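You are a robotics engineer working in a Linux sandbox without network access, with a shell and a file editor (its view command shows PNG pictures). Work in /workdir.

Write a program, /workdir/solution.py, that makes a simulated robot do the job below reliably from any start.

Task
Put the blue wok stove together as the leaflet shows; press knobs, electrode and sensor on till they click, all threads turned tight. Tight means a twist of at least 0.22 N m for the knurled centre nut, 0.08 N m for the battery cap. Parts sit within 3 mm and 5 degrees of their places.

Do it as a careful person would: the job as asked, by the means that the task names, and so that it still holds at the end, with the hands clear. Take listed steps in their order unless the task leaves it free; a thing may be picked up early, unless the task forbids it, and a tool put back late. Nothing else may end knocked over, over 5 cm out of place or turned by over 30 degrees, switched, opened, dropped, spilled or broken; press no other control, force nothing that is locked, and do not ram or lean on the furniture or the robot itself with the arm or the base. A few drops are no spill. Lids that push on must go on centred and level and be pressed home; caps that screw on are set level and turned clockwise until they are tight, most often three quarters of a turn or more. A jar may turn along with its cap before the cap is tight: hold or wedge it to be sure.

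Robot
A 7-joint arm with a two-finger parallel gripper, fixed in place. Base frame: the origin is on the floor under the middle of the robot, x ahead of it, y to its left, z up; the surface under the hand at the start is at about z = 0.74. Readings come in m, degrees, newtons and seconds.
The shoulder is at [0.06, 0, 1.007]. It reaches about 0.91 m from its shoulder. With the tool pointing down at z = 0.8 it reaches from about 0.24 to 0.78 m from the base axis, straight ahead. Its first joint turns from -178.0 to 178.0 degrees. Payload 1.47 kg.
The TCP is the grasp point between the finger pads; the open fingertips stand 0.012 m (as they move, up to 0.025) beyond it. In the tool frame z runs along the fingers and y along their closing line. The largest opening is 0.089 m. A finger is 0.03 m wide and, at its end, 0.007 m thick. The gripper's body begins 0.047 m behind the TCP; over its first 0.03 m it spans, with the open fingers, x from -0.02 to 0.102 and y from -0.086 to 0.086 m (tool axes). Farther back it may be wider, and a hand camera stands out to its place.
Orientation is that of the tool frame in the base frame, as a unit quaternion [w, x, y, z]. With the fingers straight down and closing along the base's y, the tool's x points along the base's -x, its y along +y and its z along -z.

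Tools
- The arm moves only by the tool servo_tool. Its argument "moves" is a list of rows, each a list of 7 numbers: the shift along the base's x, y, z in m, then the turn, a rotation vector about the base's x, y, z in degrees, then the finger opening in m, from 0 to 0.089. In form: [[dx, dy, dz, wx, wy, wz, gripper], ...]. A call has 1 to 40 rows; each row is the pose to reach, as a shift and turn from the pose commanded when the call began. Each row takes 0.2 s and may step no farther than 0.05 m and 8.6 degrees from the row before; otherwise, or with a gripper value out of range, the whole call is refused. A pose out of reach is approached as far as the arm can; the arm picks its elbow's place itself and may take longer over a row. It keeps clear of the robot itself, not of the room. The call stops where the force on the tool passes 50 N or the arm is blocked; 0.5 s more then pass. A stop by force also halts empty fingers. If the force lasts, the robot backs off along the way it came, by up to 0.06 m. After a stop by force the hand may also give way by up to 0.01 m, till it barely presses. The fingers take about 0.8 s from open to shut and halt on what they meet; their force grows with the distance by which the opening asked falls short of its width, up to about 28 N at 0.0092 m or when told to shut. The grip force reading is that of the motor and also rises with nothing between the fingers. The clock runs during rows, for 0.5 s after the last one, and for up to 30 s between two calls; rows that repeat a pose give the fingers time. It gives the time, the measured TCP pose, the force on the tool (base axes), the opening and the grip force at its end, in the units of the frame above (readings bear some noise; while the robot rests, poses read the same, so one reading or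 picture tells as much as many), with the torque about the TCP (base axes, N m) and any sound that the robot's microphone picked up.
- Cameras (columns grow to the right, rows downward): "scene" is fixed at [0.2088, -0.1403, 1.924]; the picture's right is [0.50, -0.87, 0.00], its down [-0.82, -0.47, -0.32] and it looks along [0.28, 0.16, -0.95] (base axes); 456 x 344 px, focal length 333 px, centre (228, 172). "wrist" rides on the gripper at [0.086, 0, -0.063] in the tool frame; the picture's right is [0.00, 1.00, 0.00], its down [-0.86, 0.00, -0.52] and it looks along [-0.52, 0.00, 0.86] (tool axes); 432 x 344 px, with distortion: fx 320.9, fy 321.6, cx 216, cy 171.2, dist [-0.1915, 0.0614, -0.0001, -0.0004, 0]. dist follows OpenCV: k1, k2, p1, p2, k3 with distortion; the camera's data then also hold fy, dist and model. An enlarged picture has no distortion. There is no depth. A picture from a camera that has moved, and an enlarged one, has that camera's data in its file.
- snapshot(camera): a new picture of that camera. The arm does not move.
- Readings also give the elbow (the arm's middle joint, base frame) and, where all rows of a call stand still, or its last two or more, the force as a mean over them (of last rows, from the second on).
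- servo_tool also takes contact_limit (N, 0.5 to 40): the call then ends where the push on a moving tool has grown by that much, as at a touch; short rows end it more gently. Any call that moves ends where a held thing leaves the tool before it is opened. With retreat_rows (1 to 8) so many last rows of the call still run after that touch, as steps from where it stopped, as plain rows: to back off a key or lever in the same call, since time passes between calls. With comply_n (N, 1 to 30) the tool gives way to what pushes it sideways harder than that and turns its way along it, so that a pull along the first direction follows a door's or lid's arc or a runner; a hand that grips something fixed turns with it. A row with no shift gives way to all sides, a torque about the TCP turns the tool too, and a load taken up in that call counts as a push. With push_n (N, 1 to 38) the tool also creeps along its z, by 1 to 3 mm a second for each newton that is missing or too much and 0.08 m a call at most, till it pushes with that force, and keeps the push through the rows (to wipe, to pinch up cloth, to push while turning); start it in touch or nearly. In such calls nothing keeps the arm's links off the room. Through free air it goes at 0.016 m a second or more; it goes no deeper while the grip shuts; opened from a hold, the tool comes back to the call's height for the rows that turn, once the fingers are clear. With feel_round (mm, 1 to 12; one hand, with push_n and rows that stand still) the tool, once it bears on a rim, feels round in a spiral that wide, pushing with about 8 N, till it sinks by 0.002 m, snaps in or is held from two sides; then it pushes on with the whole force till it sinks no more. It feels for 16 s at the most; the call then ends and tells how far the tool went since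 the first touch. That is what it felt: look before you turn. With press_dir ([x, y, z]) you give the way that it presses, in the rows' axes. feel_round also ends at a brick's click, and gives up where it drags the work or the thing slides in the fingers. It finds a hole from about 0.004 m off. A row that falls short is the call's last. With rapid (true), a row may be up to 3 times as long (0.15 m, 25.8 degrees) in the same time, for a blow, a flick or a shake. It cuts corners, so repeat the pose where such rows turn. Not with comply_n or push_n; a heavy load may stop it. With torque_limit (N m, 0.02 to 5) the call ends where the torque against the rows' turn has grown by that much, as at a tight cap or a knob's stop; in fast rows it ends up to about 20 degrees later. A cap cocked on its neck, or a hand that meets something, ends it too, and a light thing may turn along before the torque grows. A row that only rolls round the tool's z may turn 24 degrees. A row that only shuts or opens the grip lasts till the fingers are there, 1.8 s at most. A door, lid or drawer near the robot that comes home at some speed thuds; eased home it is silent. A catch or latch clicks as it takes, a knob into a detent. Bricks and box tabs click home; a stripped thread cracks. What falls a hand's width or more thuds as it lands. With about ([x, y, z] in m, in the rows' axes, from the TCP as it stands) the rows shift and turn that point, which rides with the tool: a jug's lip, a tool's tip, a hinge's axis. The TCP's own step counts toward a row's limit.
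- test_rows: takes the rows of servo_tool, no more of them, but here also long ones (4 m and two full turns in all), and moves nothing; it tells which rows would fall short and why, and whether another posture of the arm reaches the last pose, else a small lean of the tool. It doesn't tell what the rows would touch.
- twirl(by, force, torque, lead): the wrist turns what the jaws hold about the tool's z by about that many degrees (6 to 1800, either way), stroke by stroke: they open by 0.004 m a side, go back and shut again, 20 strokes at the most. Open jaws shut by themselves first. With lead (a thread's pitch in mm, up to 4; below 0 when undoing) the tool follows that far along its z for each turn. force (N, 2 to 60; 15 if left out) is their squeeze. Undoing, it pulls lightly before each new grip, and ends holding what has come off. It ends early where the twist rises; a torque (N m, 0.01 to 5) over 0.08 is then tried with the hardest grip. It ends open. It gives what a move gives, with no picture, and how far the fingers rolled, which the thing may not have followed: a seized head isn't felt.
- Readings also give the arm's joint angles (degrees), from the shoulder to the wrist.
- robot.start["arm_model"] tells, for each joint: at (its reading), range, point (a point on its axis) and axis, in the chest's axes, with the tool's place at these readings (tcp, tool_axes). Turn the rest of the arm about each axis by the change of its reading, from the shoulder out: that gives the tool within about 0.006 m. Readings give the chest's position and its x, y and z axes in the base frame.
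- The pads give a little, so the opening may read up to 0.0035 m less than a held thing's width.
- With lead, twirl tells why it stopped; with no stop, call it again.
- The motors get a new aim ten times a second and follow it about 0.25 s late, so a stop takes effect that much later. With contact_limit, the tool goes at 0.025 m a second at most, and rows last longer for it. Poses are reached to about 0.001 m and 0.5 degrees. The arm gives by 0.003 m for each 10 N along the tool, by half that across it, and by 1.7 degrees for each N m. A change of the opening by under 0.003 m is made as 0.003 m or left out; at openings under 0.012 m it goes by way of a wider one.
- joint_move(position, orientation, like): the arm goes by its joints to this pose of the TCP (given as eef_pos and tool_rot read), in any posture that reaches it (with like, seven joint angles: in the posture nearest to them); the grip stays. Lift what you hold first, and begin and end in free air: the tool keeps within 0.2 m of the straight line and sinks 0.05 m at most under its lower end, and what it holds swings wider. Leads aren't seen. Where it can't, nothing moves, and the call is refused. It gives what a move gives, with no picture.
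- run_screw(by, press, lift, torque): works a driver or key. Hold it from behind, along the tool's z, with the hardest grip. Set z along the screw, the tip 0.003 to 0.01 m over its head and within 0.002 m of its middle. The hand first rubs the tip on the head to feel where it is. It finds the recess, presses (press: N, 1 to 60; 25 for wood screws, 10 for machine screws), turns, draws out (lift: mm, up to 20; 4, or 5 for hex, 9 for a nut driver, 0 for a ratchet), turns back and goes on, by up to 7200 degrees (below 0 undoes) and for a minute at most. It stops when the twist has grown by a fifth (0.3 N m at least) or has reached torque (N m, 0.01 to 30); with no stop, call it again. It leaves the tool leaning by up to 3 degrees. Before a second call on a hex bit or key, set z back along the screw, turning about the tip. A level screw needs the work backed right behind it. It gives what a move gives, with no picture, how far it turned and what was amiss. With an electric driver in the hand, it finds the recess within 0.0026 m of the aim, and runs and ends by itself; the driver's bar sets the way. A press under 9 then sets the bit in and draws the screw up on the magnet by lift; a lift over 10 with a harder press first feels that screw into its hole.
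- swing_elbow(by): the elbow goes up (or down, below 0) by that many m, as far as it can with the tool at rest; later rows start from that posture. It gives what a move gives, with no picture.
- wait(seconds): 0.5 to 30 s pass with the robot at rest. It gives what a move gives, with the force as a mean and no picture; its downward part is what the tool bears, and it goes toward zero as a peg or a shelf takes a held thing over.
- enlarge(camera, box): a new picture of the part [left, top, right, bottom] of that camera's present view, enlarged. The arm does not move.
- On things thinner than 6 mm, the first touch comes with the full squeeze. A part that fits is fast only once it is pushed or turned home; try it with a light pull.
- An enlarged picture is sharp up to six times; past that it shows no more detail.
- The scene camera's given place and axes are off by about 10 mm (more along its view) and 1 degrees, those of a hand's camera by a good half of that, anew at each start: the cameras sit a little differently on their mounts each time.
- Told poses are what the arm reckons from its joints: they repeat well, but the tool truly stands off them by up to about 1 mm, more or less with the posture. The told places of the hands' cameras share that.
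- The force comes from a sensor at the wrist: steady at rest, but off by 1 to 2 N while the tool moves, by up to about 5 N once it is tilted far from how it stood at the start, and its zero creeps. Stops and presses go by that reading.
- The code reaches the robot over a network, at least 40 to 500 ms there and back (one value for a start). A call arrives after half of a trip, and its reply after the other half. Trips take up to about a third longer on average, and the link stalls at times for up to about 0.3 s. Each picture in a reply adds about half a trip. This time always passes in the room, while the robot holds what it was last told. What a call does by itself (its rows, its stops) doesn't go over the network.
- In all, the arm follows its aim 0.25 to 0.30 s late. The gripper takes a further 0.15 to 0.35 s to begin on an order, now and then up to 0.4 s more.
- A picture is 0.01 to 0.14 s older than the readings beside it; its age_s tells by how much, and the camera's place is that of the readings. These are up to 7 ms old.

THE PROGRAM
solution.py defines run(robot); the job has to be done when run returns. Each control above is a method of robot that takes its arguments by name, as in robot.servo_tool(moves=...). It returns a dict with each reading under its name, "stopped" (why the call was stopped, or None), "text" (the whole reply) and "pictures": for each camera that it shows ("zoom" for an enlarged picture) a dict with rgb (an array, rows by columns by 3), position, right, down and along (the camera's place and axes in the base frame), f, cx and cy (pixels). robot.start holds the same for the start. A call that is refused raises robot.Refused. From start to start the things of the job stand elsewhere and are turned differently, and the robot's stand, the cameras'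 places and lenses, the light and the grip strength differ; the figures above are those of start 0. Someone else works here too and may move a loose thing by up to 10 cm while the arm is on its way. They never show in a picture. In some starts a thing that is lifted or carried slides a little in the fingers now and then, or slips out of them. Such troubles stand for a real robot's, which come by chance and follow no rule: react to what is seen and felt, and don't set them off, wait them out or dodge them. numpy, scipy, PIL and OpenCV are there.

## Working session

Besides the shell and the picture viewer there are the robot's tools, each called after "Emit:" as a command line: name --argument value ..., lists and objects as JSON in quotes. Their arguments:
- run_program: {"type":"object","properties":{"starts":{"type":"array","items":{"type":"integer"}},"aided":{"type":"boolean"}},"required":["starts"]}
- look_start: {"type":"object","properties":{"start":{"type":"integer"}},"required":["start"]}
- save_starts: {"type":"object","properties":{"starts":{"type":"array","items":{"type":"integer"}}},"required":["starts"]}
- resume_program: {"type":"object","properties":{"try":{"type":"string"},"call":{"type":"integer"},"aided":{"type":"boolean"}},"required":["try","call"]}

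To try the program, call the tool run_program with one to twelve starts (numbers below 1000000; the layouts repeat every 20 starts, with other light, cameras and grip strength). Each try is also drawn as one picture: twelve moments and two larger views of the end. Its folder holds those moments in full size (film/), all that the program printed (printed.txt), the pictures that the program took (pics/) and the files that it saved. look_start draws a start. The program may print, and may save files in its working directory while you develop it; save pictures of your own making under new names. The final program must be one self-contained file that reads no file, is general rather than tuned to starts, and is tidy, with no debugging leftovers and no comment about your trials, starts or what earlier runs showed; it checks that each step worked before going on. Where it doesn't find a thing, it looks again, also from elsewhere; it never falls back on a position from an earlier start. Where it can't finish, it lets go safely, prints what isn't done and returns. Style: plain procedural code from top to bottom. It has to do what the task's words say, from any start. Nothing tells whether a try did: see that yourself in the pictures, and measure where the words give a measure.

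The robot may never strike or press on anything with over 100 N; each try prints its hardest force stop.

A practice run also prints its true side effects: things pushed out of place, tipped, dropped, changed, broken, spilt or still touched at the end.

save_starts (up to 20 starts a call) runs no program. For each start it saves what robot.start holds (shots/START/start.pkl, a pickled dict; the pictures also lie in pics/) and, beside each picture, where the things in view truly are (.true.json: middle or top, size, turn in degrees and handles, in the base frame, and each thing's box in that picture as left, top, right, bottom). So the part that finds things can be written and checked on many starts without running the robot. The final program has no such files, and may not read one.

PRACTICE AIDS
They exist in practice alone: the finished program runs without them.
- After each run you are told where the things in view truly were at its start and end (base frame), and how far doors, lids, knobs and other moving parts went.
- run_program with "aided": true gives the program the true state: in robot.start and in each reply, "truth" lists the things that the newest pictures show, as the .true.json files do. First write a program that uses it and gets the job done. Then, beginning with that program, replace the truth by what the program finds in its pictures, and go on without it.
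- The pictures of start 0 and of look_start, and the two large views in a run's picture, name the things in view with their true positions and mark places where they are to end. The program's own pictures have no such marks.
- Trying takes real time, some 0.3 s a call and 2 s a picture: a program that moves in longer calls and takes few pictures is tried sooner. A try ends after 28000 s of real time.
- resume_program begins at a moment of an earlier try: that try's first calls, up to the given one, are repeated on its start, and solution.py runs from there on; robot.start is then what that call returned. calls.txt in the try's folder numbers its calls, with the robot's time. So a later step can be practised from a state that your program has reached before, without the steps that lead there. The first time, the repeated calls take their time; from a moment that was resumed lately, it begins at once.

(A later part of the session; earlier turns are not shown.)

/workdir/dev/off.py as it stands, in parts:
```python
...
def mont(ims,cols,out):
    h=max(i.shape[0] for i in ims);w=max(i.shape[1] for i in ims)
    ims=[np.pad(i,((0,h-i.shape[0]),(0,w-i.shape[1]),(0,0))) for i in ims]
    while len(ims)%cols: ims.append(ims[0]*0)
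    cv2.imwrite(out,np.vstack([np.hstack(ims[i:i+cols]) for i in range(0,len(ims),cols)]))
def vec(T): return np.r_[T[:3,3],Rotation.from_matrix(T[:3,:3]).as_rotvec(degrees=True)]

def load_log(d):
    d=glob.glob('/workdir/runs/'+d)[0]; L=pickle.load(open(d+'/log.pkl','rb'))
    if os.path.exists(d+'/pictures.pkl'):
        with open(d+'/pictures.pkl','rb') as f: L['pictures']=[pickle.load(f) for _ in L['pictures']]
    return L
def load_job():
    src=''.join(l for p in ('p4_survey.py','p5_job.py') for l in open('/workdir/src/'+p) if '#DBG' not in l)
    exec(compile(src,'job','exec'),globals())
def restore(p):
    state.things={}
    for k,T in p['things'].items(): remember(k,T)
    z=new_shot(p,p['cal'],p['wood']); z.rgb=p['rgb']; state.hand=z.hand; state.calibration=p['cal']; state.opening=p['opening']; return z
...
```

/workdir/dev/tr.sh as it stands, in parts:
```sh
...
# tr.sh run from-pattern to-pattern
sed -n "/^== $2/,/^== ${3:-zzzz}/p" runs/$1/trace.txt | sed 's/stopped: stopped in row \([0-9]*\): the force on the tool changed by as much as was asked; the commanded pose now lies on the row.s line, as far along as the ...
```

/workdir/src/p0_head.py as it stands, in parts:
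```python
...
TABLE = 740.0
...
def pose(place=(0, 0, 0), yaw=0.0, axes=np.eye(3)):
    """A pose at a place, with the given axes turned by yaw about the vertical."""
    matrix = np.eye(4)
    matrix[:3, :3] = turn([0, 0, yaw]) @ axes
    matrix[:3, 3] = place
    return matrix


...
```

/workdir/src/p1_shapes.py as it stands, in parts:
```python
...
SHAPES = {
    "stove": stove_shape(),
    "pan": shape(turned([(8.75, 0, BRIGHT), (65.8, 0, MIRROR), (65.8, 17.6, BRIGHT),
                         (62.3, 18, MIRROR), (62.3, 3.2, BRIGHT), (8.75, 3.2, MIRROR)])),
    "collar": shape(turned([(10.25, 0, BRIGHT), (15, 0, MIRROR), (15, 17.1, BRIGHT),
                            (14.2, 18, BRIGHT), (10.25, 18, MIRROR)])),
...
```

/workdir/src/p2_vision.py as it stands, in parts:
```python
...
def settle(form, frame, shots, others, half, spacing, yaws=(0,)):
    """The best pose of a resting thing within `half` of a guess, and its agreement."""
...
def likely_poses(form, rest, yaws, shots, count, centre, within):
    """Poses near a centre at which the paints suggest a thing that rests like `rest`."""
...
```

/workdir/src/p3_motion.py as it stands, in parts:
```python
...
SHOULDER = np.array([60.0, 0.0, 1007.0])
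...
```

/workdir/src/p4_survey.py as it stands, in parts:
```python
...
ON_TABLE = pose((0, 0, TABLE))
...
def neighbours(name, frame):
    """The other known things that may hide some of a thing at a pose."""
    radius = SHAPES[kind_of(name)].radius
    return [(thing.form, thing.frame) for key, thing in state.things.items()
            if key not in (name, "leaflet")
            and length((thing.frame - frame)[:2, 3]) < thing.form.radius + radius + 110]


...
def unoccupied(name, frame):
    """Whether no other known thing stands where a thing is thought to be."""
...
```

Emit:
run_program --starts '[72,73,74,75,76,77,78,79,80,81,82,90]' --aided true

```text
start 72: the program ran to its end; ended at 1345 s after 591 calls; force stops 0; side effects: none; picture: runs/029_start72/film.png
truly, at the start (base frame, m): wok stove body middle [0.508, 0.027, 0.792], turned -89.0 degrees; drip pan middle [0.363, 0.259, 0.749], turned -87.0 degrees; air collar middle [0.54, 0.225, 0.749], turned 48.0 degrees; burner body middle [0.558, -0.182, 0.754], turned -87.0 degrees; large flame ring middle [0.39, 0.473, 0.753], turned 147.0 degrees; small flame ring middle [0.627, 0.22, 0.75], turned -74.0 degrees; burner cap middle [0.47, -0.322, 0.748], turned -100.0 degrees; wind shield middle [0.697, 0.439, 0.77], turned 46.0 degrees; igniter battery middle [0.427, -0.134, 0.765], turned 163.0 degrees; pan support middle [0.619, -0.301, 0.803], turned -8.0 degrees; pan support middle [0.614, -0.337, 0.803], turned -8.0 degrees; pan support middle [0.609, -0.373, 0.803], turned -8.0 degrees; pan support middle [0.604, -0.408, 0.803], turned -8.0 degrees; knurled centre nut middle [0.423, -0.181, 0.75], turned -116.0 degrees; spark electrode middle [0.383, -0.28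, 0.776], turned -92.0 degrees; flame sensor middle [0.381, -0.33, 0.776], turned -92.0 degrees
truly, at the end (base frame, m): wok stove body middle [0.508, 0.027, 0.792], turned -89.0 degrees; drip pan middle [0.535, 0.027, 0.795], turned -109.0 degrees; burner body middle [0.535, 0.027, 0.821], turned -66.0 degrees; large flame ring middle [0.535, 0.027, 0.832], turned 113.0 degrees; small flame ring middle [0.534, 0.027, 0.833], turned -84.0 degrees; burner cap middle [0.535, 0.027, 0.857], turned -34.0 degrees; wind shield middle [0.534, 0.027, 0.81], turned 42.0 degrees; pan support middle [0.601, 0.097, 0.831], turned 46.0 degrees; pan support middle [0.604, -0.04, 0.831], turned -44.0 degrees; pan support middle [0.465, 0.094, 0.831], turned 136.0 degrees; pan support middle [0.468, -0.042, 0.831], turned -134.0 degrees; spark electrode middle [0.533, 0.105, 0.82], turned 41.0 degrees; flame sensor middle [0.536, -0.051, 0.82], turned -134.0 degrees; battery cap middle [0.382, -0.062, 0.821], turned -101.0 degrees; valve knob middle [0.377, 0.109, 0.797], turned -2.0 degrees; valve knob middle [0.379, 0.053, 0.797], turned -2.0 degrees
The stove is put together.

start 73: the program ran to its end; ended at 1242 s after 590 calls; force stops 0; side effects: none; picture: runs/029_start73/film.png
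truly, at the start (base frame, m): wok stove body middle [0.5, 0.043, 0.792], turned -92.0 degrees; drip pan middle [0.401, 0.283, 0.749], turned -97.0 degrees; air collar middle [0.507, 0.259, 0.749], turned -89.0 degrees; burner body middle [0.565, -0.172, 0.754], turned -6.0 degrees; large flame ring middle [0.353, 0.445, 0.753], turned -81.0 degrees; small flame ring middle [0.602, 0.25, 0.75], turned -48.0 degrees; burner cap middle [0.409, -0.158, 0.748], turned 75.0 degrees; wind shield middle [0.674, 0.466, 0.77], turned -29.0 degrees; igniter battery middle [0.3, -0.233, 0.765], turned 144.0 degrees; pan support middle [0.706, -0.295, 0.803], turned -31.0 degrees; pan support middle [0.687, -0.326, 0.803], turned -31.0 degrees; pan support middle [0.669, -0.357, 0.803], turned -31.0 degrees; pan support middle [0.65, -0.388, 0.803], turned -31.0 degrees; battery cap middle [0.334, -0.307, 0.757], turned 87.0 degrees; valve knob middle [0.323, -0.157, 0.751], turned -164.0 degrees; valve knob middle [0.533, -0.418, 0.751], turned 7.0 degrees
truly, at the end (base frame, m): wok stove body middle [0.5, 0.042, 0.792], turned -92.0 degrees; drip pan middle [0.526, 0.041, 0.795], turned -126.0 degrees; burner body middle [0.526, 0.041, 0.821], turned 17.0 degrees; large flame ring middle [0.526, 0.041, 0.832], turned -126.0 degrees; small flame ring middle [0.527, 0.041, 0.833], turned -36.0 degrees; burner cap middle [0.526, 0.041, 0.857], turned 103.0 degrees; wind shield middle [0.526, 0.041, 0.81], turned 9.0 degrees; pan support middle [0.455, -0.024, 0.831], turned -137.0 degrees; pan support middle [0.461, 0.112, 0.831], turned 133.0 degrees; pan support middle [0.597, 0.107, 0.831], turned 43.0 degrees; pan support middle [0.592, -0.029, 0.831], turned -47.0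 degrees; spark electrode middle [0.529, 0.119, 0.82], turned 32.0 degrees; flame sensor middle [0.524, -0.036, 0.82], turned -141.0 degrees; battery cap middle [0.368, -0.039, 0.821], turned -178.0 degrees; valve knob middle [0.372, 0.076, 0.797], turned 174.0 degrees; valve knob middle [0.374, 0.132, 0.797], turned 100.0 degrees
The stove is put together.

start 74: the program ran to its end; ended at 1168 s after 584 calls; force stops 0; side effects: none; picture: runs/029_start74/film.png
truly, at the start (base frame, m): wok stove body middle [0.484, 0.23, 0.792], turned -90.0 degrees; drip pan middle [0.357, 0.447, 0.749], turned -84.0 degrees; air collar middle [0.693, 0.309, 0.749], turned -2.0 degrees; burner body middle [0.546, 0.016, 0.754], turned -105.0 degrees; large flame ring middle [0.379, 0.605, 0.753], turned 177.0 degrees; small flame ring middle [0.493, 0.465, 0.75], turned -82.0 degrees; burner cap middle [0.388, 0.037, 0.748], turned -168.0 degrees; wind shield middle [0.693, 0.61, 0.77], turned 174.0 degrees; igniter battery middle [0.688, 0.117, 0.765], turned 48.0 degrees; pan support middle [0.67, -0.109, 0.803], turned 7.0 degrees; pan support middle [0.674, -0.145, 0.803], turned 7.0 degrees; pan support middle [0.678, -0.18, 0.803], turned 7.0 degrees; pan support middle [0.682, -0.216, 0.803], turned 7.0 degrees; knurled centre nut middle [0.689, 0.182, 0.75], turned -16.0 degrees; spark electrode middle [0.412, -0.045, 0.776], turned -82.0 degrees; battery cap middle [0.455, -0.23, 0.757], turned -48.0 degrees
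truly, at the end (base frame, m): wok stove body middle [0.484, 0.23, 0.792], turned -90.0 degrees; drip pan middle [0.51, 0.229, 0.795], turned -115.0 degrees; burner body middle [0.51, 0.23, 0.821], turned -81.0 degrees; large flame ring middle [0.51, 0.23, 0.832], turned 108.0 degrees; small flame ring middle [0.51, 0.231, 0.833], turned -73.0 degrees; burner cap middle [0.51, 0.23, 0.857], turned -138.0 degrees; wind shield middle [0.51, 0.23, 0.81], turned 116.0 degrees; pan support middle [0.578, 0.299, 0.831], turned 45.0 degrees; pan support middle [0.579, 0.162, 0.831], turned -45.0 degrees; pan support middle [0.441, 0.298, 0.831], turned 135.0 degrees; pan support middle [0.441, 0.162, 0.831], turned -135.0 degrees; spark electrode middle [0.51, 0.308, 0.82], turned 16.0 degrees; flame sensor middle [0.51, 0.152, 0.82], turned 25.0 degrees; battery cap middle [0.355, 0.144, 0.821], turned 33.0 degrees; valve knob middle [0.355, 0.315, 0.797], turned 92.0 degrees; valve knob middle [0.355, 0.259, 0.797], turned -22.0 degrees
The stove is put together.

start 75: the program ran to its end; ended at 1243 s after 608 calls; force stops 0; side effects: none; picture: runs/029_start75/film.png
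truly, at the start (base frame, m): wok stove body middle [0.464, 0.017, 0.792], turned -88.0 degrees; drip pan middle [0.412, 0.305, 0.749], turned -107.0 degrees; air collar middle [0.526, 0.257, 0.749], turned -4.0 degrees; burner body middle [0.544, -0.191, 0.754], turned -91.0 degrees; large flame ring middle [0.361, 0.502, 0.753], turned -37.0 degrees; small flame ring middle [0.596, 0.198, 0.75], turned 79.0 degrees; burner cap middle [0.36, -0.161, 0.748], turned -154.0 degrees; wind shield middle [0.674, 0.425, 0.77], turned -10.0 degrees; igniter battery middle [0.482, -0.404, 0.765], turned -133.0 degrees; pan support middle [0.637, -0.289, 0.803], turned 6.0 degrees; pan support middle [0.641, -0.324, 0.803], turned 6.0 degrees; pan support middle [0.645, -0.36, 0.803], turned 6.0 degrees; pan support middle [0.649, -0.396, 0.803], turned 6.0 degrees; knurled centre nut middle [0.541, -0.478, 0.75], turned -39.0 degrees; battery cap middle [0.311, -0.319, 0.757], turned -28.0 degrees; valve knob middle [0.505, -0.309, 0.751], turned 25.0 degrees
truly, at the end (base frame, m): wok stove body middle [0.464, 0.017, 0.792], turned -88.0 degrees; drip pan middle [0.491, 0.017, 0.795], turned -130.0 degrees; burner body middle [0.49, 0.018, 0.821], turned -66.0 degrees; large flame ring middle [0.49, 0.017, 0.832], turned -75.0 degrees; small flame ring middle [0.491, 0.017, 0.833], turned 20.0 degrees; burner cap middle [0.491, 0.018, 0.857], turned -102.0 degrees; wind shield middle [0.49, 0.018, 0.81], turned -34.0 degrees; pan support middle [0.556, 0.088, 0.831], turned 47.0 degrees; pan support middle [0.561, -0.048, 0.831], turned -43.0 degrees; pan support middle [0.42, 0.084, 0.831], turned 137.0 degrees; pan support middle [0.425, -0.053, 0.831], turned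 -133.0 degrees; spark electrode middle [0.488, 0.096, 0.82], turned 57.0 degrees; flame sensor middle [0.493, -0.06, 0.82], turned -118.0 degrees; battery cap middle [0.338, -0.074, 0.821], turned 57.0 degrees; valve knob middle [0.332, 0.097, 0.797], turned 112.0 degrees; valve knob middle [0.334, 0.041, 0.797], turned 128.0 degrees
The stove is put together.

start 76: the program ran to its end; ended at 1182 s after 620 calls; force stops 0; side effects: none; picture: runs/029_start76/film.png
truly, at the start (base frame, m): wok stove body middle [0.475, -0.275, 0.792], turned -135.0 degrees; drip pan middle [0.557, 0.008, 0.749], turned 112.0 degrees; air collar middle [0.358, -0.093, 0.749], turned -124.0 degrees; burner body middle [0.36, -0.469, 0.754], turned -164.0 degrees; large flame ring middle [0.713, 0.148, 0.753], turned -55.0 degrees; small flame ring middle [0.686, -0.223, 0.75], turned -129.0 degrees; burner cap middle [0.081, -0.635, 0.748], turned -128.0 degrees; wind shield middle [0.813, -0.108, 0.77], turned 154.0 degrees; pan support middle [0.273, -0.543, 0.803], turned -48.0 degrees; pan support middle [0.246, -0.567, 0.803], turned -48.0 degrees; pan support middle [0.219, -0.591, 0.803], turned -48.0 degrees; pan support middle [0.193, -0.615, 0.803], turned -48.0 degrees; knurled centre nut middle [0.214, -0.732, 0.75], turned 68.0 degrees; battery cap middle [0.337, -0.677, 0.757], turned 175.0 degrees; valve knob middle [0.1, -0.327, 0.751], turned 101.0 degrees; valve knob middle [0.005, -0.455, 0.751], turned -39.0 degrees
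truly, at the end (base frame, m): wok stove body middle [0.475, -0.275, 0.792], turned -135.0 degrees; drip pan middle [0.493, -0.293, 0.795], turned 83.0 degrees; burner body middle [0.493, -0.293, 0.821], turned -148.0 degrees; large flame ring middle [0.494, -0.293, 0.832], turned -61.0 degrees; small flame ring middle [0.494, -0.294, 0.833], turned -94.0 degrees; burner cap middle [0.494, -0.293, 0.857], turned -73.0 degrees; wind shield middle [0.493, -0.293, 0.81], turned -170.0 degrees; pan support middle [0.59, -0.293, 0.831], turned 0.0 degrees; pan support middle [0.493, -0.39, 0.831], turned -90.0 degrees; pan support middle [0.494, -0.197, 0.831], turned 90.0 degrees; pan support middle [0.397, -0.293, 0.831], turned -180.0 degrees; spark electrode middle [0.549, -0.238, 0.82], turned -5.0 degrees; flame sensor middle [0.438, -0.349, 0.82], turned 0.0 degrees; battery cap middle [0.323, -0.245, 0.821], turned -112.0 degrees; valve knob middle [0.444, -0.124, 0.797], turned -170.0 degrees; valve knob middle [0.365, -0.203, 0.797], turned 62.0 degrees
The stove is put together.

start 77: the program ran to its end; ended at 1172 s after 602 calls; force stops 0; side effects: none; picture: runs/029_start77/film.png
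truly, at the start (base frame, m): wok stove body middle [0.527, 0.072, 0.792], turned -90.0 degrees; drip pan middle [0.408, 0.298, 0.749], turned -87.0 degrees; air collar middle [0.544, 0.238, 0.749], turned -35.0 degrees; burner body middle [0.689, -0.147, 0.754], turned 2.0 degrees; large flame ring middle [0.422, 0.498, 0.753], turned -91.0 degrees; small flame ring middle [0.723, 0.305, 0.75], turned 60.0 degrees; burner cap middle [0.527, -0.108, 0.748], turned -85.0 degrees; wind shield middle [0.69, 0.482, 0.77], turned 72.0 degrees; igniter battery middle [0.519, -0.209, 0.765], turned -60.0 degrees; pan support middle [0.622, -0.261, 0.803], turned -2.0 degrees; pan support middle [0.62, -0.297, 0.803], turned -2.0 degrees; pan support middle [0.619, -0.333, 0.803], turned -2.0 degrees; pan support middle [0.618, -0.369, 0.803], turned -2.0 degrees; knurled centre nut middle [0.576, -0.181, 0.75], turned 31.0 degrees; spark electrode middle [0.446, -0.248, 0.776], turned -100.0 degrees; flame sensor middle [0.438, -0.297, 0.776], turned -100.0 degrees
truly, at the end (base frame, m): wok stove body middle [0.527, 0.072, 0.792], turned -90.0 degrees; drip pan middle [0.553, 0.072, 0.795], turned -112.0 degrees; burner body middle [0.553, 0.072, 0.821], turned 32.0 degrees; large flame ring middle [0.553, 0.072, 0.832], turned -67.0 degrees; small flame ring middle [0.554, 0.071, 0.833], turned 4.0 degrees; burner cap middle [0.553, 0.072, 0.857], turned -59.0 degrees; wind shield middle [0.554, 0.072, 0.81], turned 92.0 degrees; pan support middle [0.621, 0.14, 0.831], turned 45.0 degrees; pan support middle [0.622, 0.004, 0.831], turned -45.0 degrees; pan support middle [0.485, 0.14, 0.831], turned 135.0 degrees; pan support middle [0.485, 0.004, 0.831],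 turned -135.0 degrees; spark electrode middle [0.553, 0.15, 0.82], turned 25.0 degrees; flame sensor middle [0.553, -0.006, 0.82], turned -151.0 degrees; battery cap middle [0.398, -0.014, 0.821], turned -66.0 degrees; valve knob middle [0.398, 0.157, 0.797], turned 175.0 degrees; valve knob middle [0.398, 0.101, 0.797], turned -123.0 degrees
The stove is put together.

start 78: the program ran to its end; ended at 1436 s after 606 calls; force stops 0; side effects: none; picture: runs/029_start78/film.png
truly, at the start (base frame, m): wok stove body middle [0.503, 0.083, 0.792], turned -88.0 degrees; drip pan middle [0.402, 0.313, 0.749], turned -92.0 degrees; air collar middle [0.513, 0.314, 0.749], turned -75.0 degrees; burner body middle [0.682, -0.132, 0.754], turned 178.0 degrees; large flame ring middle [0.379, 0.502, 0.753], turned -57.0 degrees; small flame ring middle [0.688, 0.264, 0.75], turned 102.0 degrees; burner cap middle [0.708, -0.333, 0.748], turned 148.0 degrees; wind shield middle [0.603, 0.503, 0.77], turned 178.0 degrees; igniter battery middle [0.432, -0.24, 0.765], turned -59.0 degrees; pan support middle [0.615, -0.251, 0.803], turned 0.0 degrees; pan support middle [0.615, -0.287, 0.803], turned 0.0 degrees; pan support middle [0.615, -0.323, 0.803], turned 0.0 degrees; pan support middle [0.615, -0.359, 0.803], turned 0.0 degrees; knurled centre nut middle [0.567, -0.092, 0.75], turned -97.0 degrees; spark electrode middle [0.358, -0.162, 0.776], turned -85.0 degrees; flame sensor middle [0.362, -0.212, 0.776], turned -85.0 degrees
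truly, at the end (base frame, m): wok stove body middle [0.503, 0.083, 0.792], turned -89.0 degrees; drip pan middle [0.529, 0.083, 0.795], turned -116.0 degrees; burner body middle [0.53, 0.084, 0.821], turned -160.0 degrees; large flame ring middle [0.53, 0.084, 0.832], turned -171.0 degrees; small flame ring middle [0.53, 0.083, 0.833], turned 67.0 degrees; burner cap middle [0.53, 0.084, 0.857], turned -165.0 degrees; wind shield middle [0.529, 0.084, 0.81], turned 144.0 degrees; pan support middle [0.596, 0.154, 0.831], turned 47.0 degrees; pan support middle [0.599, 0.017, 0.831], turned -44.0 degrees; pan support middle [0.459, 0.151, 0.831], turned 136.0 degrees; pan support middle [0.463, 0.014, 0.831], turned -133.0 degrees; spark electrode middle [0.527, 0.162, 0.82], turned 36.0 degrees; flame sensor middle [0.531, 0.006, 0.82], turned -138.0 degrees; battery cap middle [0.377, -0.006, 0.821], turned -1.0 degrees; valve knob middle [0.375, 0.053, 0.797], turned -133.0 degrees; valve knob middle [0.372, 0.165, 0.797], turned 121.0 degrees
The stove is put together.

start 79: the program ran to its end; ended at 1321 s after 607 calls; force stops 0; side effects: none; picture: runs/029_start79/film.png
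truly, at the start (base frame, m): wok stove body middle [0.493, 0.095, 0.792], turned 86.0 degrees; drip pan middle [0.423, 0.366, 0.749], turned -19.0 degrees; air collar middle [0.563, 0.306, 0.749], turned -118.0 degrees; burner body middle [0.681, -0.162, 0.754], turned -99.0 degrees; large flame ring middle [0.402, 0.561, 0.753], turned -146.0 degrees; small flame ring middle [0.671, 0.27, 0.75], turned 98.0 degrees; burner cap middle [0.563, -0.091, 0.748], turned 79.0 degrees; wind shield middle [0.651, 0.481, 0.77], turned -168.0 degrees; igniter battery middle [0.74, -0.354, 0.765], turned 161.0 degrees; pan support middle [0.625, -0.262, 0.803], turned -2.0 degrees; pan support middle [0.623, -0.298, 0.803], turned -2.0 degrees; pan support middle [0.622, -0.334, 0.803], turned -2.0 degrees; pan support middle [0.621, -0.37, 0.803], turned -2.0 degrees; knurled centre nut middle [0.426, -0.075, 0.75], turned 138.0 degrees; spark electrode middle [0.379, -0.213, 0.776], turned -91.0 degrees; flame sensor middle [0.378, -0.263, 0.776], turned -91.0 degrees
truly, at the end (base frame, m): wok stove body middle [0.493, 0.095, 0.792], turned 86.0 degrees; drip pan middle [0.467, 0.096, 0.795], turned -47.0 degrees; burner body middle [0.467, 0.097, 0.821], turned -73.0 degrees; large flame ring middle [0.467, 0.098, 0.832], turned 131.0 degrees; small flame ring middle [0.468, 0.097, 0.833], turned 138.0 degrees; burner cap middle [0.467, 0.097, 0.857], turned 100.0 degrees; wind shield middle [0.467, 0.096, 0.81], turned -137.0 degrees; pan support middle [0.394, 0.034, 0.831], turned -139.0 degrees; pan support middle [0.404, 0.17, 0.831], turned 131.0 degrees; pan support middle [0.531, 0.024, 0.831], turned -49.0 degrees; pan support middle [0.54, 0.16, 0.831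], turned 41.0 degrees; spark electrode middle [0.462, 0.019, 0.82], turned 32.0 degrees; flame sensor middle [0.472, 0.175, 0.82], turned 36.0 degrees; battery cap middle [0.628, 0.172, 0.821], turned 88.0 degrees; valve knob middle [0.616, 0.001, 0.797], turned 149.0 degrees; valve knob middle [0.62, 0.057, 0.797], turned -119.0 degrees
The stove is put together.

start 80: the program ran to its end; ended at 1205 s after 622 calls; force stops 0; side effects: none; picture: runs/029_start80/film.png
truly, at the start (base frame, m): wok stove body middle [0.534, 0.03, 0.792], turned -90.0 degrees; drip pan middle [0.425, 0.277, 0.749], turned -9.0 degrees; air collar middle [0.546, 0.216, 0.749], turned -117.0 degrees; burner body middle [0.652, -0.185, 0.754], turned -91.0 degrees; large flame ring middle [0.417, 0.441, 0.753], turned 102.0 degrees; small flame ring middle [0.668, 0.218, 0.75], turned -83.0 degrees; burner cap middle [0.45, -0.138, 0.748], turned 16.0 degrees; wind shield middle [0.689, 0.395, 0.77], turned 23.0 degrees; igniter battery middle [0.553, -0.138, 0.765], turned -33.0 degrees; pan support middle [0.644, -0.34, 0.803], turned -15.0 degrees; pan support middle [0.635, -0.375, 0.803], turned -15.0 degrees; pan support middle [0.625, -0.409, 0.803], turned -15.0 degrees; pan support middle [0.616, -0.444, 0.803], turned -15.0 degrees; knurled centre nut middle [0.543, -0.247, 0.75], turned -177.0 degrees; spark electrode middle [0.45, -0.269, 0.776], turned -86.0 degrees; battery cap middle [0.523, -0.339, 0.757], turned 107.0 degrees
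truly, at the end (base frame, m): wok stove body middle [0.534, 0.03, 0.792], turned -90.0 degrees; drip pan middle [0.559, 0.03, 0.795], turned -28.0 degrees; burner body middle [0.561, 0.03, 0.821], turned -71.0 degrees; large flame ring middle [0.56, 0.03, 0.832], turned 60.0 degrees; small flame ring middle [0.56, 0.03, 0.833], turned -82.0 degrees; burner cap middle [0.559, 0.029, 0.857], turned 85.0 degrees; wind shield middle [0.559, 0.029, 0.81], turned -2.0 degrees; pan support middle [0.628, 0.099, 0.831], turned 45.0 degrees; pan support middle [0.628, -0.039, 0.831], turned -45.0 degrees; pan support middle [0.492, 0.098, 0.831], turned 135.0 degrees; pan support middle [0.492, -0.038, 0.831], turned -135.0 degrees; spark electrode middle [0.56, 0.108, 0.82], turned 43.0 degrees; flame sensor middle [0.56, -0.048, 0.82], turned -135.0 degrees; battery cap middle [0.405, -0.056, 0.821], turned -175.0 degrees; valve knob middle [0.405, 0.115, 0.797], turned -111.0 degrees; valve knob middle [0.405, 0.059, 0.797], turned 57.0 degrees
The stove is put together.

start 81: the program ran to its end; ended at 1369 s after 614 calls; force stops 2, the hardest at 51 N; side effects: none; picture: runs/029_start81/film.png
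truly, at the start (base frame, m): wok stove body middle [0.502, -0.011, 0.792], turned -89.0 degrees; drip pan middle [0.414, 0.239, 0.749], turned -100.0 degrees; air collar middle [0.583, 0.144, 0.749], turned -2.0 degrees; burner body middle [0.563, -0.237, 0.754], turned -75.0 degrees; large flame ring middle [0.416, 0.408, 0.753], turned -91.0 degrees; small flame ring middle [0.71, 0.167, 0.75], turned -104.0 degrees; burner cap middle [0.567, -0.475, 0.748], turned -67.0 degrees; wind shield middle [0.617, 0.33, 0.77], turned -90.0 degrees; igniter battery middle [0.586, -0.39, 0.765], turned 166.0 degrees; pan support middle [0.759, -0.366, 0.803], turned -28.0 degrees; pan support middle [0.742, -0.398, 0.803], turned -28.0 degrees; pan support middle [0.725, -0.43, 0.803], turned -28.0 degrees; pan support middle [0.708, -0.462, 0.803], turned -28.0 degrees; knurled centre nut middle [0.355, -0.34, 0.75], turned -165.0 degrees; battery cap middle [0.538, -0.345, 0.757], turned -7.0 degrees; valve knob middle [0.358, -0.237, 0.751], turned 32.0 degrees
truly, at the end (base frame, m): wok stove body middle [0.502, -0.011, 0.792], turned -89.0 degrees; drip pan middle [0.529, -0.01, 0.795], turned -153.0 degrees; burner body middle [0.528, -0.01, 0.821], turned -50.0 degrees; large flame ring middle [0.528, -0.011, 0.832], turned -73.0 degrees; small flame ring middle [0.529, -0.01, 0.833], turned -42.0 degrees; burner cap middle [0.528, -0.01, 0.857], turned -21.0 degrees; wind shield middle [0.528, -0.01, 0.81], turned -136.0 degrees; pan support middle [0.595, 0.059, 0.831], turned 46.0 degrees; pan support middle [0.598, -0.078, 0.831], turned -44.0 degrees; pan support middle [0.458, 0.058, 0.831], turned 136.0 degrees; pan support middle [0.461, -0.08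, 0.831], turned -134.0 degrees; spark electrode middle [0.527, 0.068, 0.82], turned 56.0 degrees; flame sensor middle [0.529, -0.088, 0.82], turned -118.0 degrees; battery cap middle [0.375, -0.099, 0.821], turned 75.0 degrees; valve knob middle [0.372, 0.072, 0.797], turned 127.0 degrees; valve knob middle [0.373, 0.016, 0.797], turned 75.0 degrees
The stove is put together.

start 82: the program ran to its end; ended at 1145 s after 592 calls; force stops 0; side effects: none; picture: runs/029_start82/film.png
truly, at the start (base frame, m): wok stove body middle [0.45, -0.35, 0.792], turned -139.0 degrees; drip pan middle [0.512, -0.09, 0.749], turned -141.0 degrees; air collar middle [0.649, -0.3, 0.749], turned 51.0 degrees; burner body middle [0.347, -0.573, 0.754], turned -136.0 degrees; large flame ring middle [0.688, 0.072, 0.753], turned 36.0 degrees; small flame ring middle [0.593, -0.227, 0.75], turned -141.0 degrees; burner cap middle [0.128, -0.535, 0.748], turned 72.0 degrees; wind shield middle [0.757, -0.146, 0.77], turned 54.0 degrees; igniter battery middle [0.115, -0.644, 0.765], turned -47.0 degrees; pan support middle [0.319, -0.68, 0.803], turned -45.0 degrees; pan support middle [0.294, -0.705, 0.803], turned -45.0 degrees; pan support middle [0.268, -0.731, 0.803], turned -45.0 degrees; pan support middle [0.242, -0.756, 0.803], turned -45.0 degrees; knurled centre nut middle [0.034, -0.578, 0.75], turned 23.0 degrees; spark electrode middle [0.214, -0.385, 0.776], turned -134.0 degrees; flame sensor middle [0.18, -0.421, 0.776], turned -134.0 degrees
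truly, at the end (base frame, m): wok stove body middle [0.45, -0.35, 0.792], turned -139.0 degrees; drip pan middle [0.466, -0.371, 0.795], turned -160.0 degrees; burner body middle [0.467, -0.37, 0.821], turned -112.0 degrees; large flame ring middle [0.467, -0.37, 0.832], turned -74.0 degrees; small flame ring middle [0.468, -0.37, 0.833], turned -170.0 degrees; burner cap middle [0.467, -0.371, 0.857], turned 115.0 degrees; wind shield middle [0.468, -0.369, 0.81], turned 5.0 degrees; pan support middle [0.564, -0.377, 0.831], turned -4.0 degrees; pan support middle [0.46, -0.466, 0.831], turned -95.0 degrees; pan support middle [0.474, -0.274, 0.831], turned 86.0 degrees; pan support middle [0.37, -0.363, 0.831], turned 175.0 degrees; spark electrode middle [0.526, -0.319, 0.82], turned -23.0 degrees; flame sensor middle [0.408, -0.421, 0.82], turned 161.0 degrees; battery cap middle [0.301, -0.309, 0.821], turned 20.0 degrees; valve knob middle [0.388, -0.234, 0.797], turned -78.0 degrees; valve knob middle [0.346, -0.27, 0.797], turned -172.0 degrees
The stove is put together.

start 90: the program ran to its end; ended at 1230 s after 590 calls; force stops 0; side effects: none; picture: runs/029_start90/film.png
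truly, at the start (base frame, m): wok stove body middle [0.478, 0.135, 0.792], turned -91.0 degrees; drip pan middle [0.425, 0.374, 0.749], turned -112.0 degrees; air collar middle [0.342, 0.494, 0.749], turned 2.0 degrees; burner body middle [0.536, -0.076, 0.754], turned -92.0 degrees; large flame ring middle [0.387, 0.635, 0.753], turned -86.0 degrees; small flame ring middle [0.606, 0.317, 0.75], turned -42.0 degrees; burner cap middle [0.399, -0.031, 0.748], turned 17.0 degrees; wind shield middle [0.718, 0.52, 0.77], turned -136.0 degrees; pan support middle [0.693, -0.202, 0.803], turned -22.0 degrees; pan support middle [0.679, -0.235, 0.803], turned -22.0 degrees; pan support middle [0.665, -0.268, 0.803], turned -22.0 degrees; pan support middle [0.652, -0.302, 0.803], turned -22.0 degrees; knurled centre nut middle [0.418, -0.287, 0.75], turned -164.0 degrees; battery cap middle [0.296, -0.053, 0.757], turned 115.0 degrees; valve knob middle [0.428, -0.12, 0.751], turned 160.0 degrees; valve knob middle [0.385, -0.191, 0.751], turned -167.0 degrees
truly, at the end (base frame, m): wok stove body middle [0.478, 0.135, 0.792], turned -91.0 degrees; drip pan middle [0.505, 0.134, 0.795], turned -142.0 degrees; burner body middle [0.505, 0.135, 0.821], turned -63.0 degrees; large flame ring middle [0.505, 0.134, 0.832], turned -81.0 degrees; small flame ring middle [0.505, 0.134, 0.833], turned -63.0 degrees; burner cap middle [0.505, 0.135, 0.857], turned 96.0 degrees; wind shield middle [0.505, 0.134, 0.81], turned -97.0 degrees; pan support middle [0.435, 0.067, 0.831], turned -136.0 degrees; pan support middle [0.571, 0.065, 0.831], turned -46.0 degrees; pan support middle [0.574, 0.201, 0.831], turned 44.0 degrees; pan support middle [0.437, 0.204, 0.831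], turned 134.0 degrees; spark electrode middle [0.506, 0.212, 0.82], turned 5.0 degrees; flame sensor middle [0.503, 0.056, 0.82], turned 9.0 degrees; battery cap middle [0.348, 0.051, 0.821], turned 177.0 degrees; valve knob middle [0.35, 0.166, 0.797], turned 129.0 degrees; valve knob middle [0.351, 0.222, 0.797], turned -88.0 degrees
The stove is put together.
```

```bash
cd /workdir; N=10 python3 dev/sum.py 029 | sed 's/stopped: stopped in row/row/g; s/; the commanded pose is now the measured one//g' | cut -c1-520; grep -B6 -A6 "force" runs/029_start81/trace.txt | grep -v travel | cut -c1-170 | head -50
```

```text
# 029_start72 The stove is put together. END 1343.4 cpu 73 MB 312
   support 4: side [0.89 2.72 -0.23] 1.3 0.64 TRUE [0.43 -0.36 -0.12] tilt 0 z [12, 115]
   knob 3: FINAL collar:? knob 3:[-0.6, 55.9, -0.9]/0
# 029_start73 The stove is put together. END 1241.2 cpu 75 MB 302
   knob 3: FINAL collar:? nut:? battery:?
# 029_start74 The stove is put together. END 1167.9 cpu 75 MB 324
   shield: NOT ARRIVED [-0.31 -0.99 0.12 -0.24 -0.65 0.15] [39.0, -4.9, -1.5, 140.7, -26.9, 15.0, 36.8]
   support 3: side [0.31 2.8 -0.29] 1.4 0.77 TRUE [-1.18 0.4 -0.06] tilt 0 z [12, 115]
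   support 4: side [0.9 4.33 -0.11] 0.7 0.78 TRUE [-1.72 -0.49 -0.24] tilt 0 z [12, 115] | low[-1.0, 0.0] h4.0
   knob 3: FINAL knob 3:[0.0, 56.1, -0.9]/0
# 029_start75 The stove is put together. END 1242.7 cpu 77 MB 308
   collar: hover [-1.85 4.38 0.] 0.0 TRUE [71.64 -2.48 0.] tilt 0 z [0, 18] | LOST collar [527.25 256.11 740.] [(([616., 258., 9.]), 'tilt', 0)] | found collar [] | found collar [] | found collar [(([616.78, 257.7 , 0.]), 0.58)] | PLAN
   nut: screwed 1631 2 6.8
   support 4: side [-0.82 2.46 -0.35] 1.7 0.73 TRUE [0.11 0.96 -0.] tilt 0 z [12, 115]
   knob 3: FINAL nut:? battery:?
# 029_start76 The stove is put together. END 1181.8 cpu 76 MB 311
   nut: PLAN None | PLAN | PLAN
   battery cap: PLAN None | PLAN | PLAN
   knob 3: FINAL collar:? nut:? battery:?
# 029_start77 The stove is put together. END 1171.3 cpu 75 MB 312
   support 4: side [0.02 3.28 -0.17] 1.2 0.75 TRUE [0.04 0.87 -0.18] tilt 0 z [12, 115]
   battery cap: PLAN None | PLAN | PLAN
   knob 3: FINAL collar:? knob 3:[0.0, 56.1, -0.9]/0
# 029_start78 The stove is put together. END 1434.0 cpu 85 MB 302
   burner cap: PLAN None | PLAN | PLAN
   shield: slide [0.4, 0.3, -1.9, -0.8, -0.5, 0.1] [0.81, 0.8] T[-0.1, 0.3, -2.2, 1.0]
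   support 3: stove [0.27 -0.52 -0.03] 0.39 1.42
   knob 3: FINAL battery:? knob 2:[1.7, -55.7, -0.9]/0
# 029_start79 The stove is put together. END 1320.2 cpu 72 MB 309
   shield: slide [0.6, 0.1, -1.6, -0.7, -0.3, 0.1] [0.73, 0.72] T[-1.2, -1.0, -1.8, 1.0]
   battery cap: PLAN None | PLAN | PLAN
   knob 3: FINAL collar:? nut:? knob 3:[-3.6, -55.9, -0.9]/0
# 029_start80 The stove is put together. END 1204.1 cpu 76 MB 304
   shield: slide [0.3, 0.2, -1.4, -0.5, -0.7, 0.1] [0.73, 0.74] T[-0.8, 0.9, -2.5, 1.0]
   support 1: low[-1.0, 0.0] h32.9 | low[-4.0, 0.0] h33.0 | low[2.0, 0.0] h7.8 | ended [-2.04 -1.08 -1.02] 3.3 0.73 TRUE [-0.67 0.25 0.67] tilt 4 z [37, 145] | PLAN
   support 3: low[-1.0, 0.0] h7.0
   battery cap: ended [0.06 0.08 0.] 0.4 0.32 TRUE [-0.67 0.46 -0.] tilt 0 z [64, 98]
   knob 3: FINAL knob 3:[0.1, 55.9, -0.9]/0
# 029_start81 The stove is put together. END 1367.7 cpu 76 MB 309
   support 2: ended [-0.71 2.37 -0.77] 2.7 0.76 TRUE [-0.02 0.1 0.42] tilt 3 z [37, 145] | PLAN
   knob 1: row 17: the force on the tool passed its limit at 50 N (the readings are from after the stop) [-0.1 0.5 0. | pushed 40 86.8 [-0.1 0.5 0.4]
   knob 3: row 18: the force on the tool passed its limit at 51 N (the readings are from after the stop) [0.2 -0.2 0. | pushed 40 86.9 [0.2 -0.2 0.4] | FINAL nut:? battery:?
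# 029_start82 The stove is put together. END 1144.9 cpu 73 MB 302
   nut: slide [-0.1, -0.0, 4.1, -0.1, -0.2, 0.0] [0.27, 0.55] T[0.1, 0.7, 0.2, 0.0]
   burner cap: slide [-0.3, -0.0, 3.4, -0.1, -0.4, -0.0] [0.46, 0.65] T[-0.2, 0.6, 0.3, 0.0]
   support 1: low[-1.0, 0.0] h3.8
   knob 3: FINAL nut:? battery:?
# 029_start90 The stove is put together. END 1229.0 cpu 74 MB 302
   support 4: side [0.49 2.71 -0.06] 0.3 0.74 TRUE [-0.73 -1.36 -0.29] tilt 0 z [12, 115]
   knob 3: FINAL collar:? nut:? battery:?
  stove [-0.41  0.25 -0.03] 0.45 3.05
  slide [ 0.01 -0.05 -0.1   0.16 -0.22 -0.  ] 0.51 0.51 TRUE [0.51 0.88 0.09] tilt 0 z [83, 105]
  lowered [0. 0. 0.] [0.   0.15] 0.2 [-3.2 -1.1  7.8]
  pushed 36 87.5 [-9.2 -0.5 24.2]
   HEARD ['heard: snap']
   stopped: stopped in row 17: the force on the tool passed its limit at 50 N (the readings are from after the stop); the commanded pose is now the measured one [-0.1  0.
  pushed 40 86.8 [-0.1  0.5  0.4]
== knob 2 1258.5
  plan knob 2 [0.0, 0.0, 0.0, 179.0, 128.0, 19.8, 11.5] 4.8
  hover [-0.88 -0.24  0.  ] 0.68 TRUE [-54.9  275.85  46.12] tilt 0 z [46, 68]
  down [-0.17  0.08 -0.37 -0.03 -0.11  0.16] [-0.1  0.2  0.1]
--
  stove [-0.36  0.22  0.  ] 0.58 3.54
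  slide [ 0.04 -0.05 -0.13 -0.02 -0.21  0.  ] 0.46 0.46 TRUE [ -0.76 119.27 -36.43] tilt 0 z [46, 68]
  lowered [0. 0. 0.] [0.22 0.56] 0.4 [-4.7  0.3 10.3]
  pushed 36 87.4 [-11.1   2.   24.8]
   HEARD ['heard: snap']
   stopped: stopped in row 18: the force on the tool passed its limit at 51 N (the readings are from after the stop); the commanded pose is now the measured one [ 0.2 -0.
  pushed 40 86.9 [ 0.2 -0.2  0.4]
FINAL nut:? battery:?
END 1367.7 cpu 76 MB 309
```

```bash
cd /workdir && python3 dev/margins.py 028 029 | cut -c1-200; echo; for f in runs/0{21,28,29}_*/trace.txt; do awk '/^==/{p=$2} /pushed/{print p, $0}' $f; done | sed 's/[][]/ /g' | awk '{k=$1" "$3; n[k]++; z[k]=z[k]" "int($7)} END{for(k in n) print k, n[k], substr(z[k],1,330)}'; grep -h screwed runs/02[89]_*/trace.txt | awk '{printf "%s ", $2}'; grep "push_till" runs/029_start81/replies.txt | cut -c1-220 | tail -8
```

```text
('calibrated', '') 24 med 0.73 [(0.68, '029s81'), (0.69, '029s74'), (0.69, '029s80')]
('ended', 'battery') 24 med 0.63 [(0.38, '028s65'), (0.5, '029s79'), (0.52, '028s63')]
('ended', 'battery cap') 23 med 0.48 [(0.32, '029s80'), (0.36, '028s71'), (0.42, '029s81')]
('ended', 'burner') 24 med 0.73 [(0.66, '029s80'), (0.69, '028s61'), (0.69, '029s74')]
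('ended', 'burner cap') 24 med 0.76 [(0.66, '028s66'), (0.68, '029s73'), (0.69, '028s65')]
('ended', 'collar') 24 med 0.51 [(0.38, '029s76'), (0.42, '029s78'), (0.46, '028s62')]
('ended', 'large ring') 24 med 0.83 [(0.71, '029s74'), (0.71, '029s90'), (0.74, '028s65')]
('ended', 'nut') 24 med 0.62 [(0.33, '029s73'), (0.49, '029s74'), (0.51, '029s80')]
('ended', 'pan') 24 med 0.71 [(0.62, '029s74'), (0.66, '029s90'), (0.67, '029s72')]
('ended', 'shield') 25 med 0.76 [(0.67, '029s90'), (0.69, '029s73'), (0.71, '028s66')]
('ended', 'small ring') 24 med 0.8 [(0.64, '029s81'), (0.72, '029s74'), (0.73, '028s64')]
('ended', 'support') 100 med 0.76 [(0.68, '028s66'), (0.69, '029s79'), (0.7, '028s61')]
('found', 'battery') 24 med 0.61 [(0.5, '029s78'), (0.52, '029s76'), (0.54, '029s72')]
('found', 'battery cap') 24 med 0.5 [(0.4, '028s62'), (0.4, '029s77'), (0.42, '029s76')]
('found', 'burner') 24 med 0.77 [(0.69, '028s71'), (0.73, '029s77'), (0.73, '029s78')]
('found', 'burner cap') 24 med 0.63 [(0.52, '028s67'), (0.54, '029s78'), (0.55, '028s68')]
('found', 'collar') 24 med 0.81 [(0.71, '029s81'), (0.74, '028s61'), (0.76, '028s62')]
('found', 'electrode') 24 med 0.45 [(0.35, '029s74'), (0.36, '029s81'), (0.37, '029s80')]
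('found', 'holder') 24 med 0.81 [(0.75, '028s68'), (0.75, '028s69'), (0.76, '028s66')]
('found', 'knob') 72 med 0.81 [(0.66, '029s74'), (0.66, '029s74'), (0.67, '029s74')]
('found', 'large ring') 24 med 0.87 [(0.73, '028s65'), (0.78, '028s70'), (0.81, '028s67')]
('found', 'nut') 24 med 0.84 [(0.66, '029s80'), (0.69, '029s73'), (0.69, '029s74')]
('found', 'pan') 24 med 0.91 [(0.83, '029s74'), (0.87, '028s70'), (0.89, '028s61')]
('found', 'rack') 24 med 0.54 [(0.46, '028s61'), (0.48, '028s64'), (0.5, '029s73')]
('found', 'sensor') 24 med 0.5 [(0.35, '029s78'), (0.36, '029s74'), (0.4, '029s90')]
('found', 'shield') 24 med 0.85 [(0.79, '028s60'), (0.81, '028s61'), (0.81, '028s65')]
('found', 'small ring') 24 med 0.83 [(0.73, '029s80'), (0.73, '029s81'), (0.75, '028s61')]
('found', 'support') 100 med 0.56 [(0.0, '029s81'), (0.0, '029s81'), (0.0, '029s81')]
('hover', 'battery') 24 med 0.78 [(0.48, '028s65'), (0.64, '028s67'), (0.69, '028s71')]
('hover', 'battery cap') 28 med 0.5 [(0.0, '028s60'), (0.41, '029s80'), (0.43, '028s66')]
('hover', 'burner') 25 med 0.75 [(0.0, '028s62'), (0.69, '028s63'), (0.7, '028s61')]
('hover', 'burner cap') 25 med 0.77 [(0.65, '028s67'), (0.68, '028s63'), (0.69, '028s71')]
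('hover', 'collar') 26 med 0.74 [(0.0, '028s67'), (0.0, '029s75'), (0.65, '028s61')]
('hover', 'electrode') 24 med 0.62 [(0.48, '028s70'), (0.53, '028s60'), (0.55, '028s69')]
('hover', 'knob') 69 med 0.65 [(0.56, '028s66'), (0.6, '028s67'), (0.61, '028s63')]
('hover', 'large ring') 26 med 0.75 [(0.54, '028s65'), (0.61, '028s68'), (0.65, '028s69')]
('hover', 'nut') 27 med 0.58 [(0.49, '028s61'), (0.51, '028s65'), (0.53, '028s68')]
('hover', 'pan') 24 med 0.76 [(0.65, '029s81'), (0.67, '028s61'), (0.71, '028s64')]
('hover', 'sensor') 24 med 0.7 [(0.66, '028s60'), (0.66, '028s63'), (0.66, '028s67')]
('hover', 'shield') 28 med 0.8 [(0.65, '028s70'), (0.7, '028s70'), (0.7, '028s70')]
('hover', 'small ring') 25 med 0.76 [(0.59, '028s63'), (0.7, '029s74'), (0.71, '028s67')]
('hover', 'support') 101 med 0.71 [(0.48, '029s80'), (0.5, '028s63'), (0.56, '028s68')]
('side', 'support') 98 med 0.76 [(0.03, '028s64'), (0.59, '028s61'), (0.6, '028s61')]
('stove ratio', '') 799 med 3.03 [(1.38, '028s71support'), (1.42, '029s78support'), (1.57, '029s73support')]
('stove survey', '') 27 med 0.7014207552712933 [(0.058982173931405014, '028s71'), (0.13863927186270555, '028s71'), (0.19243813445286653, '028s71')]

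knob 36 99  1 1 1 0 1 0 0 0 0 0 0 0 1 1 0 5 0 0 1 3 3 2 2 1 0 3 1 28 28 27 0 1 1 1 2 1 0 2 1 1 0 0 0 0 2 1 2 1 0 0 1 0 0 0 2 2 1 0 0 0 0 0 0 0 2 0 0 0 0 0 1 1 1 1 0 1 1 1 1 1 2 1 1 0 26 3 26 0 2 0 24 24 24 3 1 2 0 1 1
sensor 25 36  0 1 0 0 0 0 0 -1 2 1 0 -1 -1 -1 0 0 -2 0 0 1 0 -2 0 1 0 0 1 0 0 1 1 -1 0 -4 0 -1
knob 40 3  3 0 0
electrode 25 36  0 0 1 0 1 1 0 0 1 0 0 0 1 0 0 0 1 0 0 0 1 1 1 1 0 1 0 1 1 1 1 0 1 1 1 0
1549 1556 685 1554 681 1575 687 1584 683 1560 682 1595 686 1550 678 1545 678 1545 684 1569 677 1569 682 1571 677 1548 681 1545 681 1631 688 1565 684 1573 686 1574 676 1565 677 1551 682 1548 683 1548 684 1568 680 691.9 push_till_click<fasten<fit_part [529.3 -96.2  91.4] -269 [2.3, -0.1, -4.1] [-0.06, -0.06, -0.06] 12.9 stopped in row 14: the force on the tool changed by as much as was asked; the commanded pose now lies on the r
1249.7 push_till_click<press_knob<fasten [372.   71.6  87.5] -165 [-9.2, -0.5, 24.2] [-0.12, 0.36, -0.05] 0.0 
1250.8 push_till_click<press_knob<fasten [371.9  71.6  87.6] -165 [-7.7, -0.6, 19.9] [-0.07, 0.26, -0.05] 0.0 
1255.0 push_till_click<press_knob<fasten [372.8  71.7  86.8] -165 [-0.1, 0.5, 0.4] [-0.08, -0.05, -0.03] 0.0 stopped in row 17: the force on the tool passed its limit at 50 N (the readings are from after the stop); the 
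1303.4 push_till_click<press_knob<fasten [373.9  14.8  86.8] -175 [-9.8, -0.8, 24.4] [-0.05, 0.41, 0.03] 0.0 
1353.9 push_till_click<press_knob<fasten [374.4 -40.1  87.4] -185 [-11.1, 2.0, 24.8] [-0.02, 0.36, -0.06] 0.0 
1355.0 push_till_click<press_knob<fasten [374.3 -40.3  86.5] -185 [-8.2, 1.2, 17.5] [-0.02, 0.27, -0.06] 0.0 
1359.4 push_till_click<press_knob<fasten [376.4 -40.8  86.9] -185 [0.2, -0.2, 0.4] [0.01, 0.0, -0.01] 0.0 stopped in row 18: the force on the tool passed its limit at 51 N (the readings are from after the stop); the 
```

```bash
cd /workdir && python3 - <<'EOF'
exec(open('/workdir/dev/off.py').read()); load_job()
L=load_log('029_start75')
i=[k[0] for k in L['kept'] if k[1]=='collar hover'][0]
ims=[]
for n in range(i+1,i+14):
    p=L['pictures'][n]
    if n==i+5: continue
    z=restore(p); ims.append(z.rgb[:,:,::-1])
mont(ims[:8],4,'tmp/a.png')
p=L['pictures'][i+1]; 
for first in (i+1,):
    shots=[restore(L['pictures'][n]) for n in range(first,first+5) if L['pictures'][n]['f']>500]
    print(len(shots))
    form=SHAPES['collar']
    print([vec(g)[:2] for g in likely_poses(form,ON_TABLE,[0],shots,8,SHOULDER,950)])
    g=pose((616,258,TABLE)); print(unoccupied('collar',g), settle(form,g,shots,neighbours('collar',g),8,2)[1])
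EOF
```

```text
5
[array([ 730.04, -210.  ]), array([452.04, 640.  ]), array([648.04, 640.  ]), array([744.04, 112.  ]), array([ 734.04, -110.  ]), array([742.04,  22.  ]), array([736.04, -64.  ]), array([260.04, 534.  ])]
True 0.6201181929464106
```

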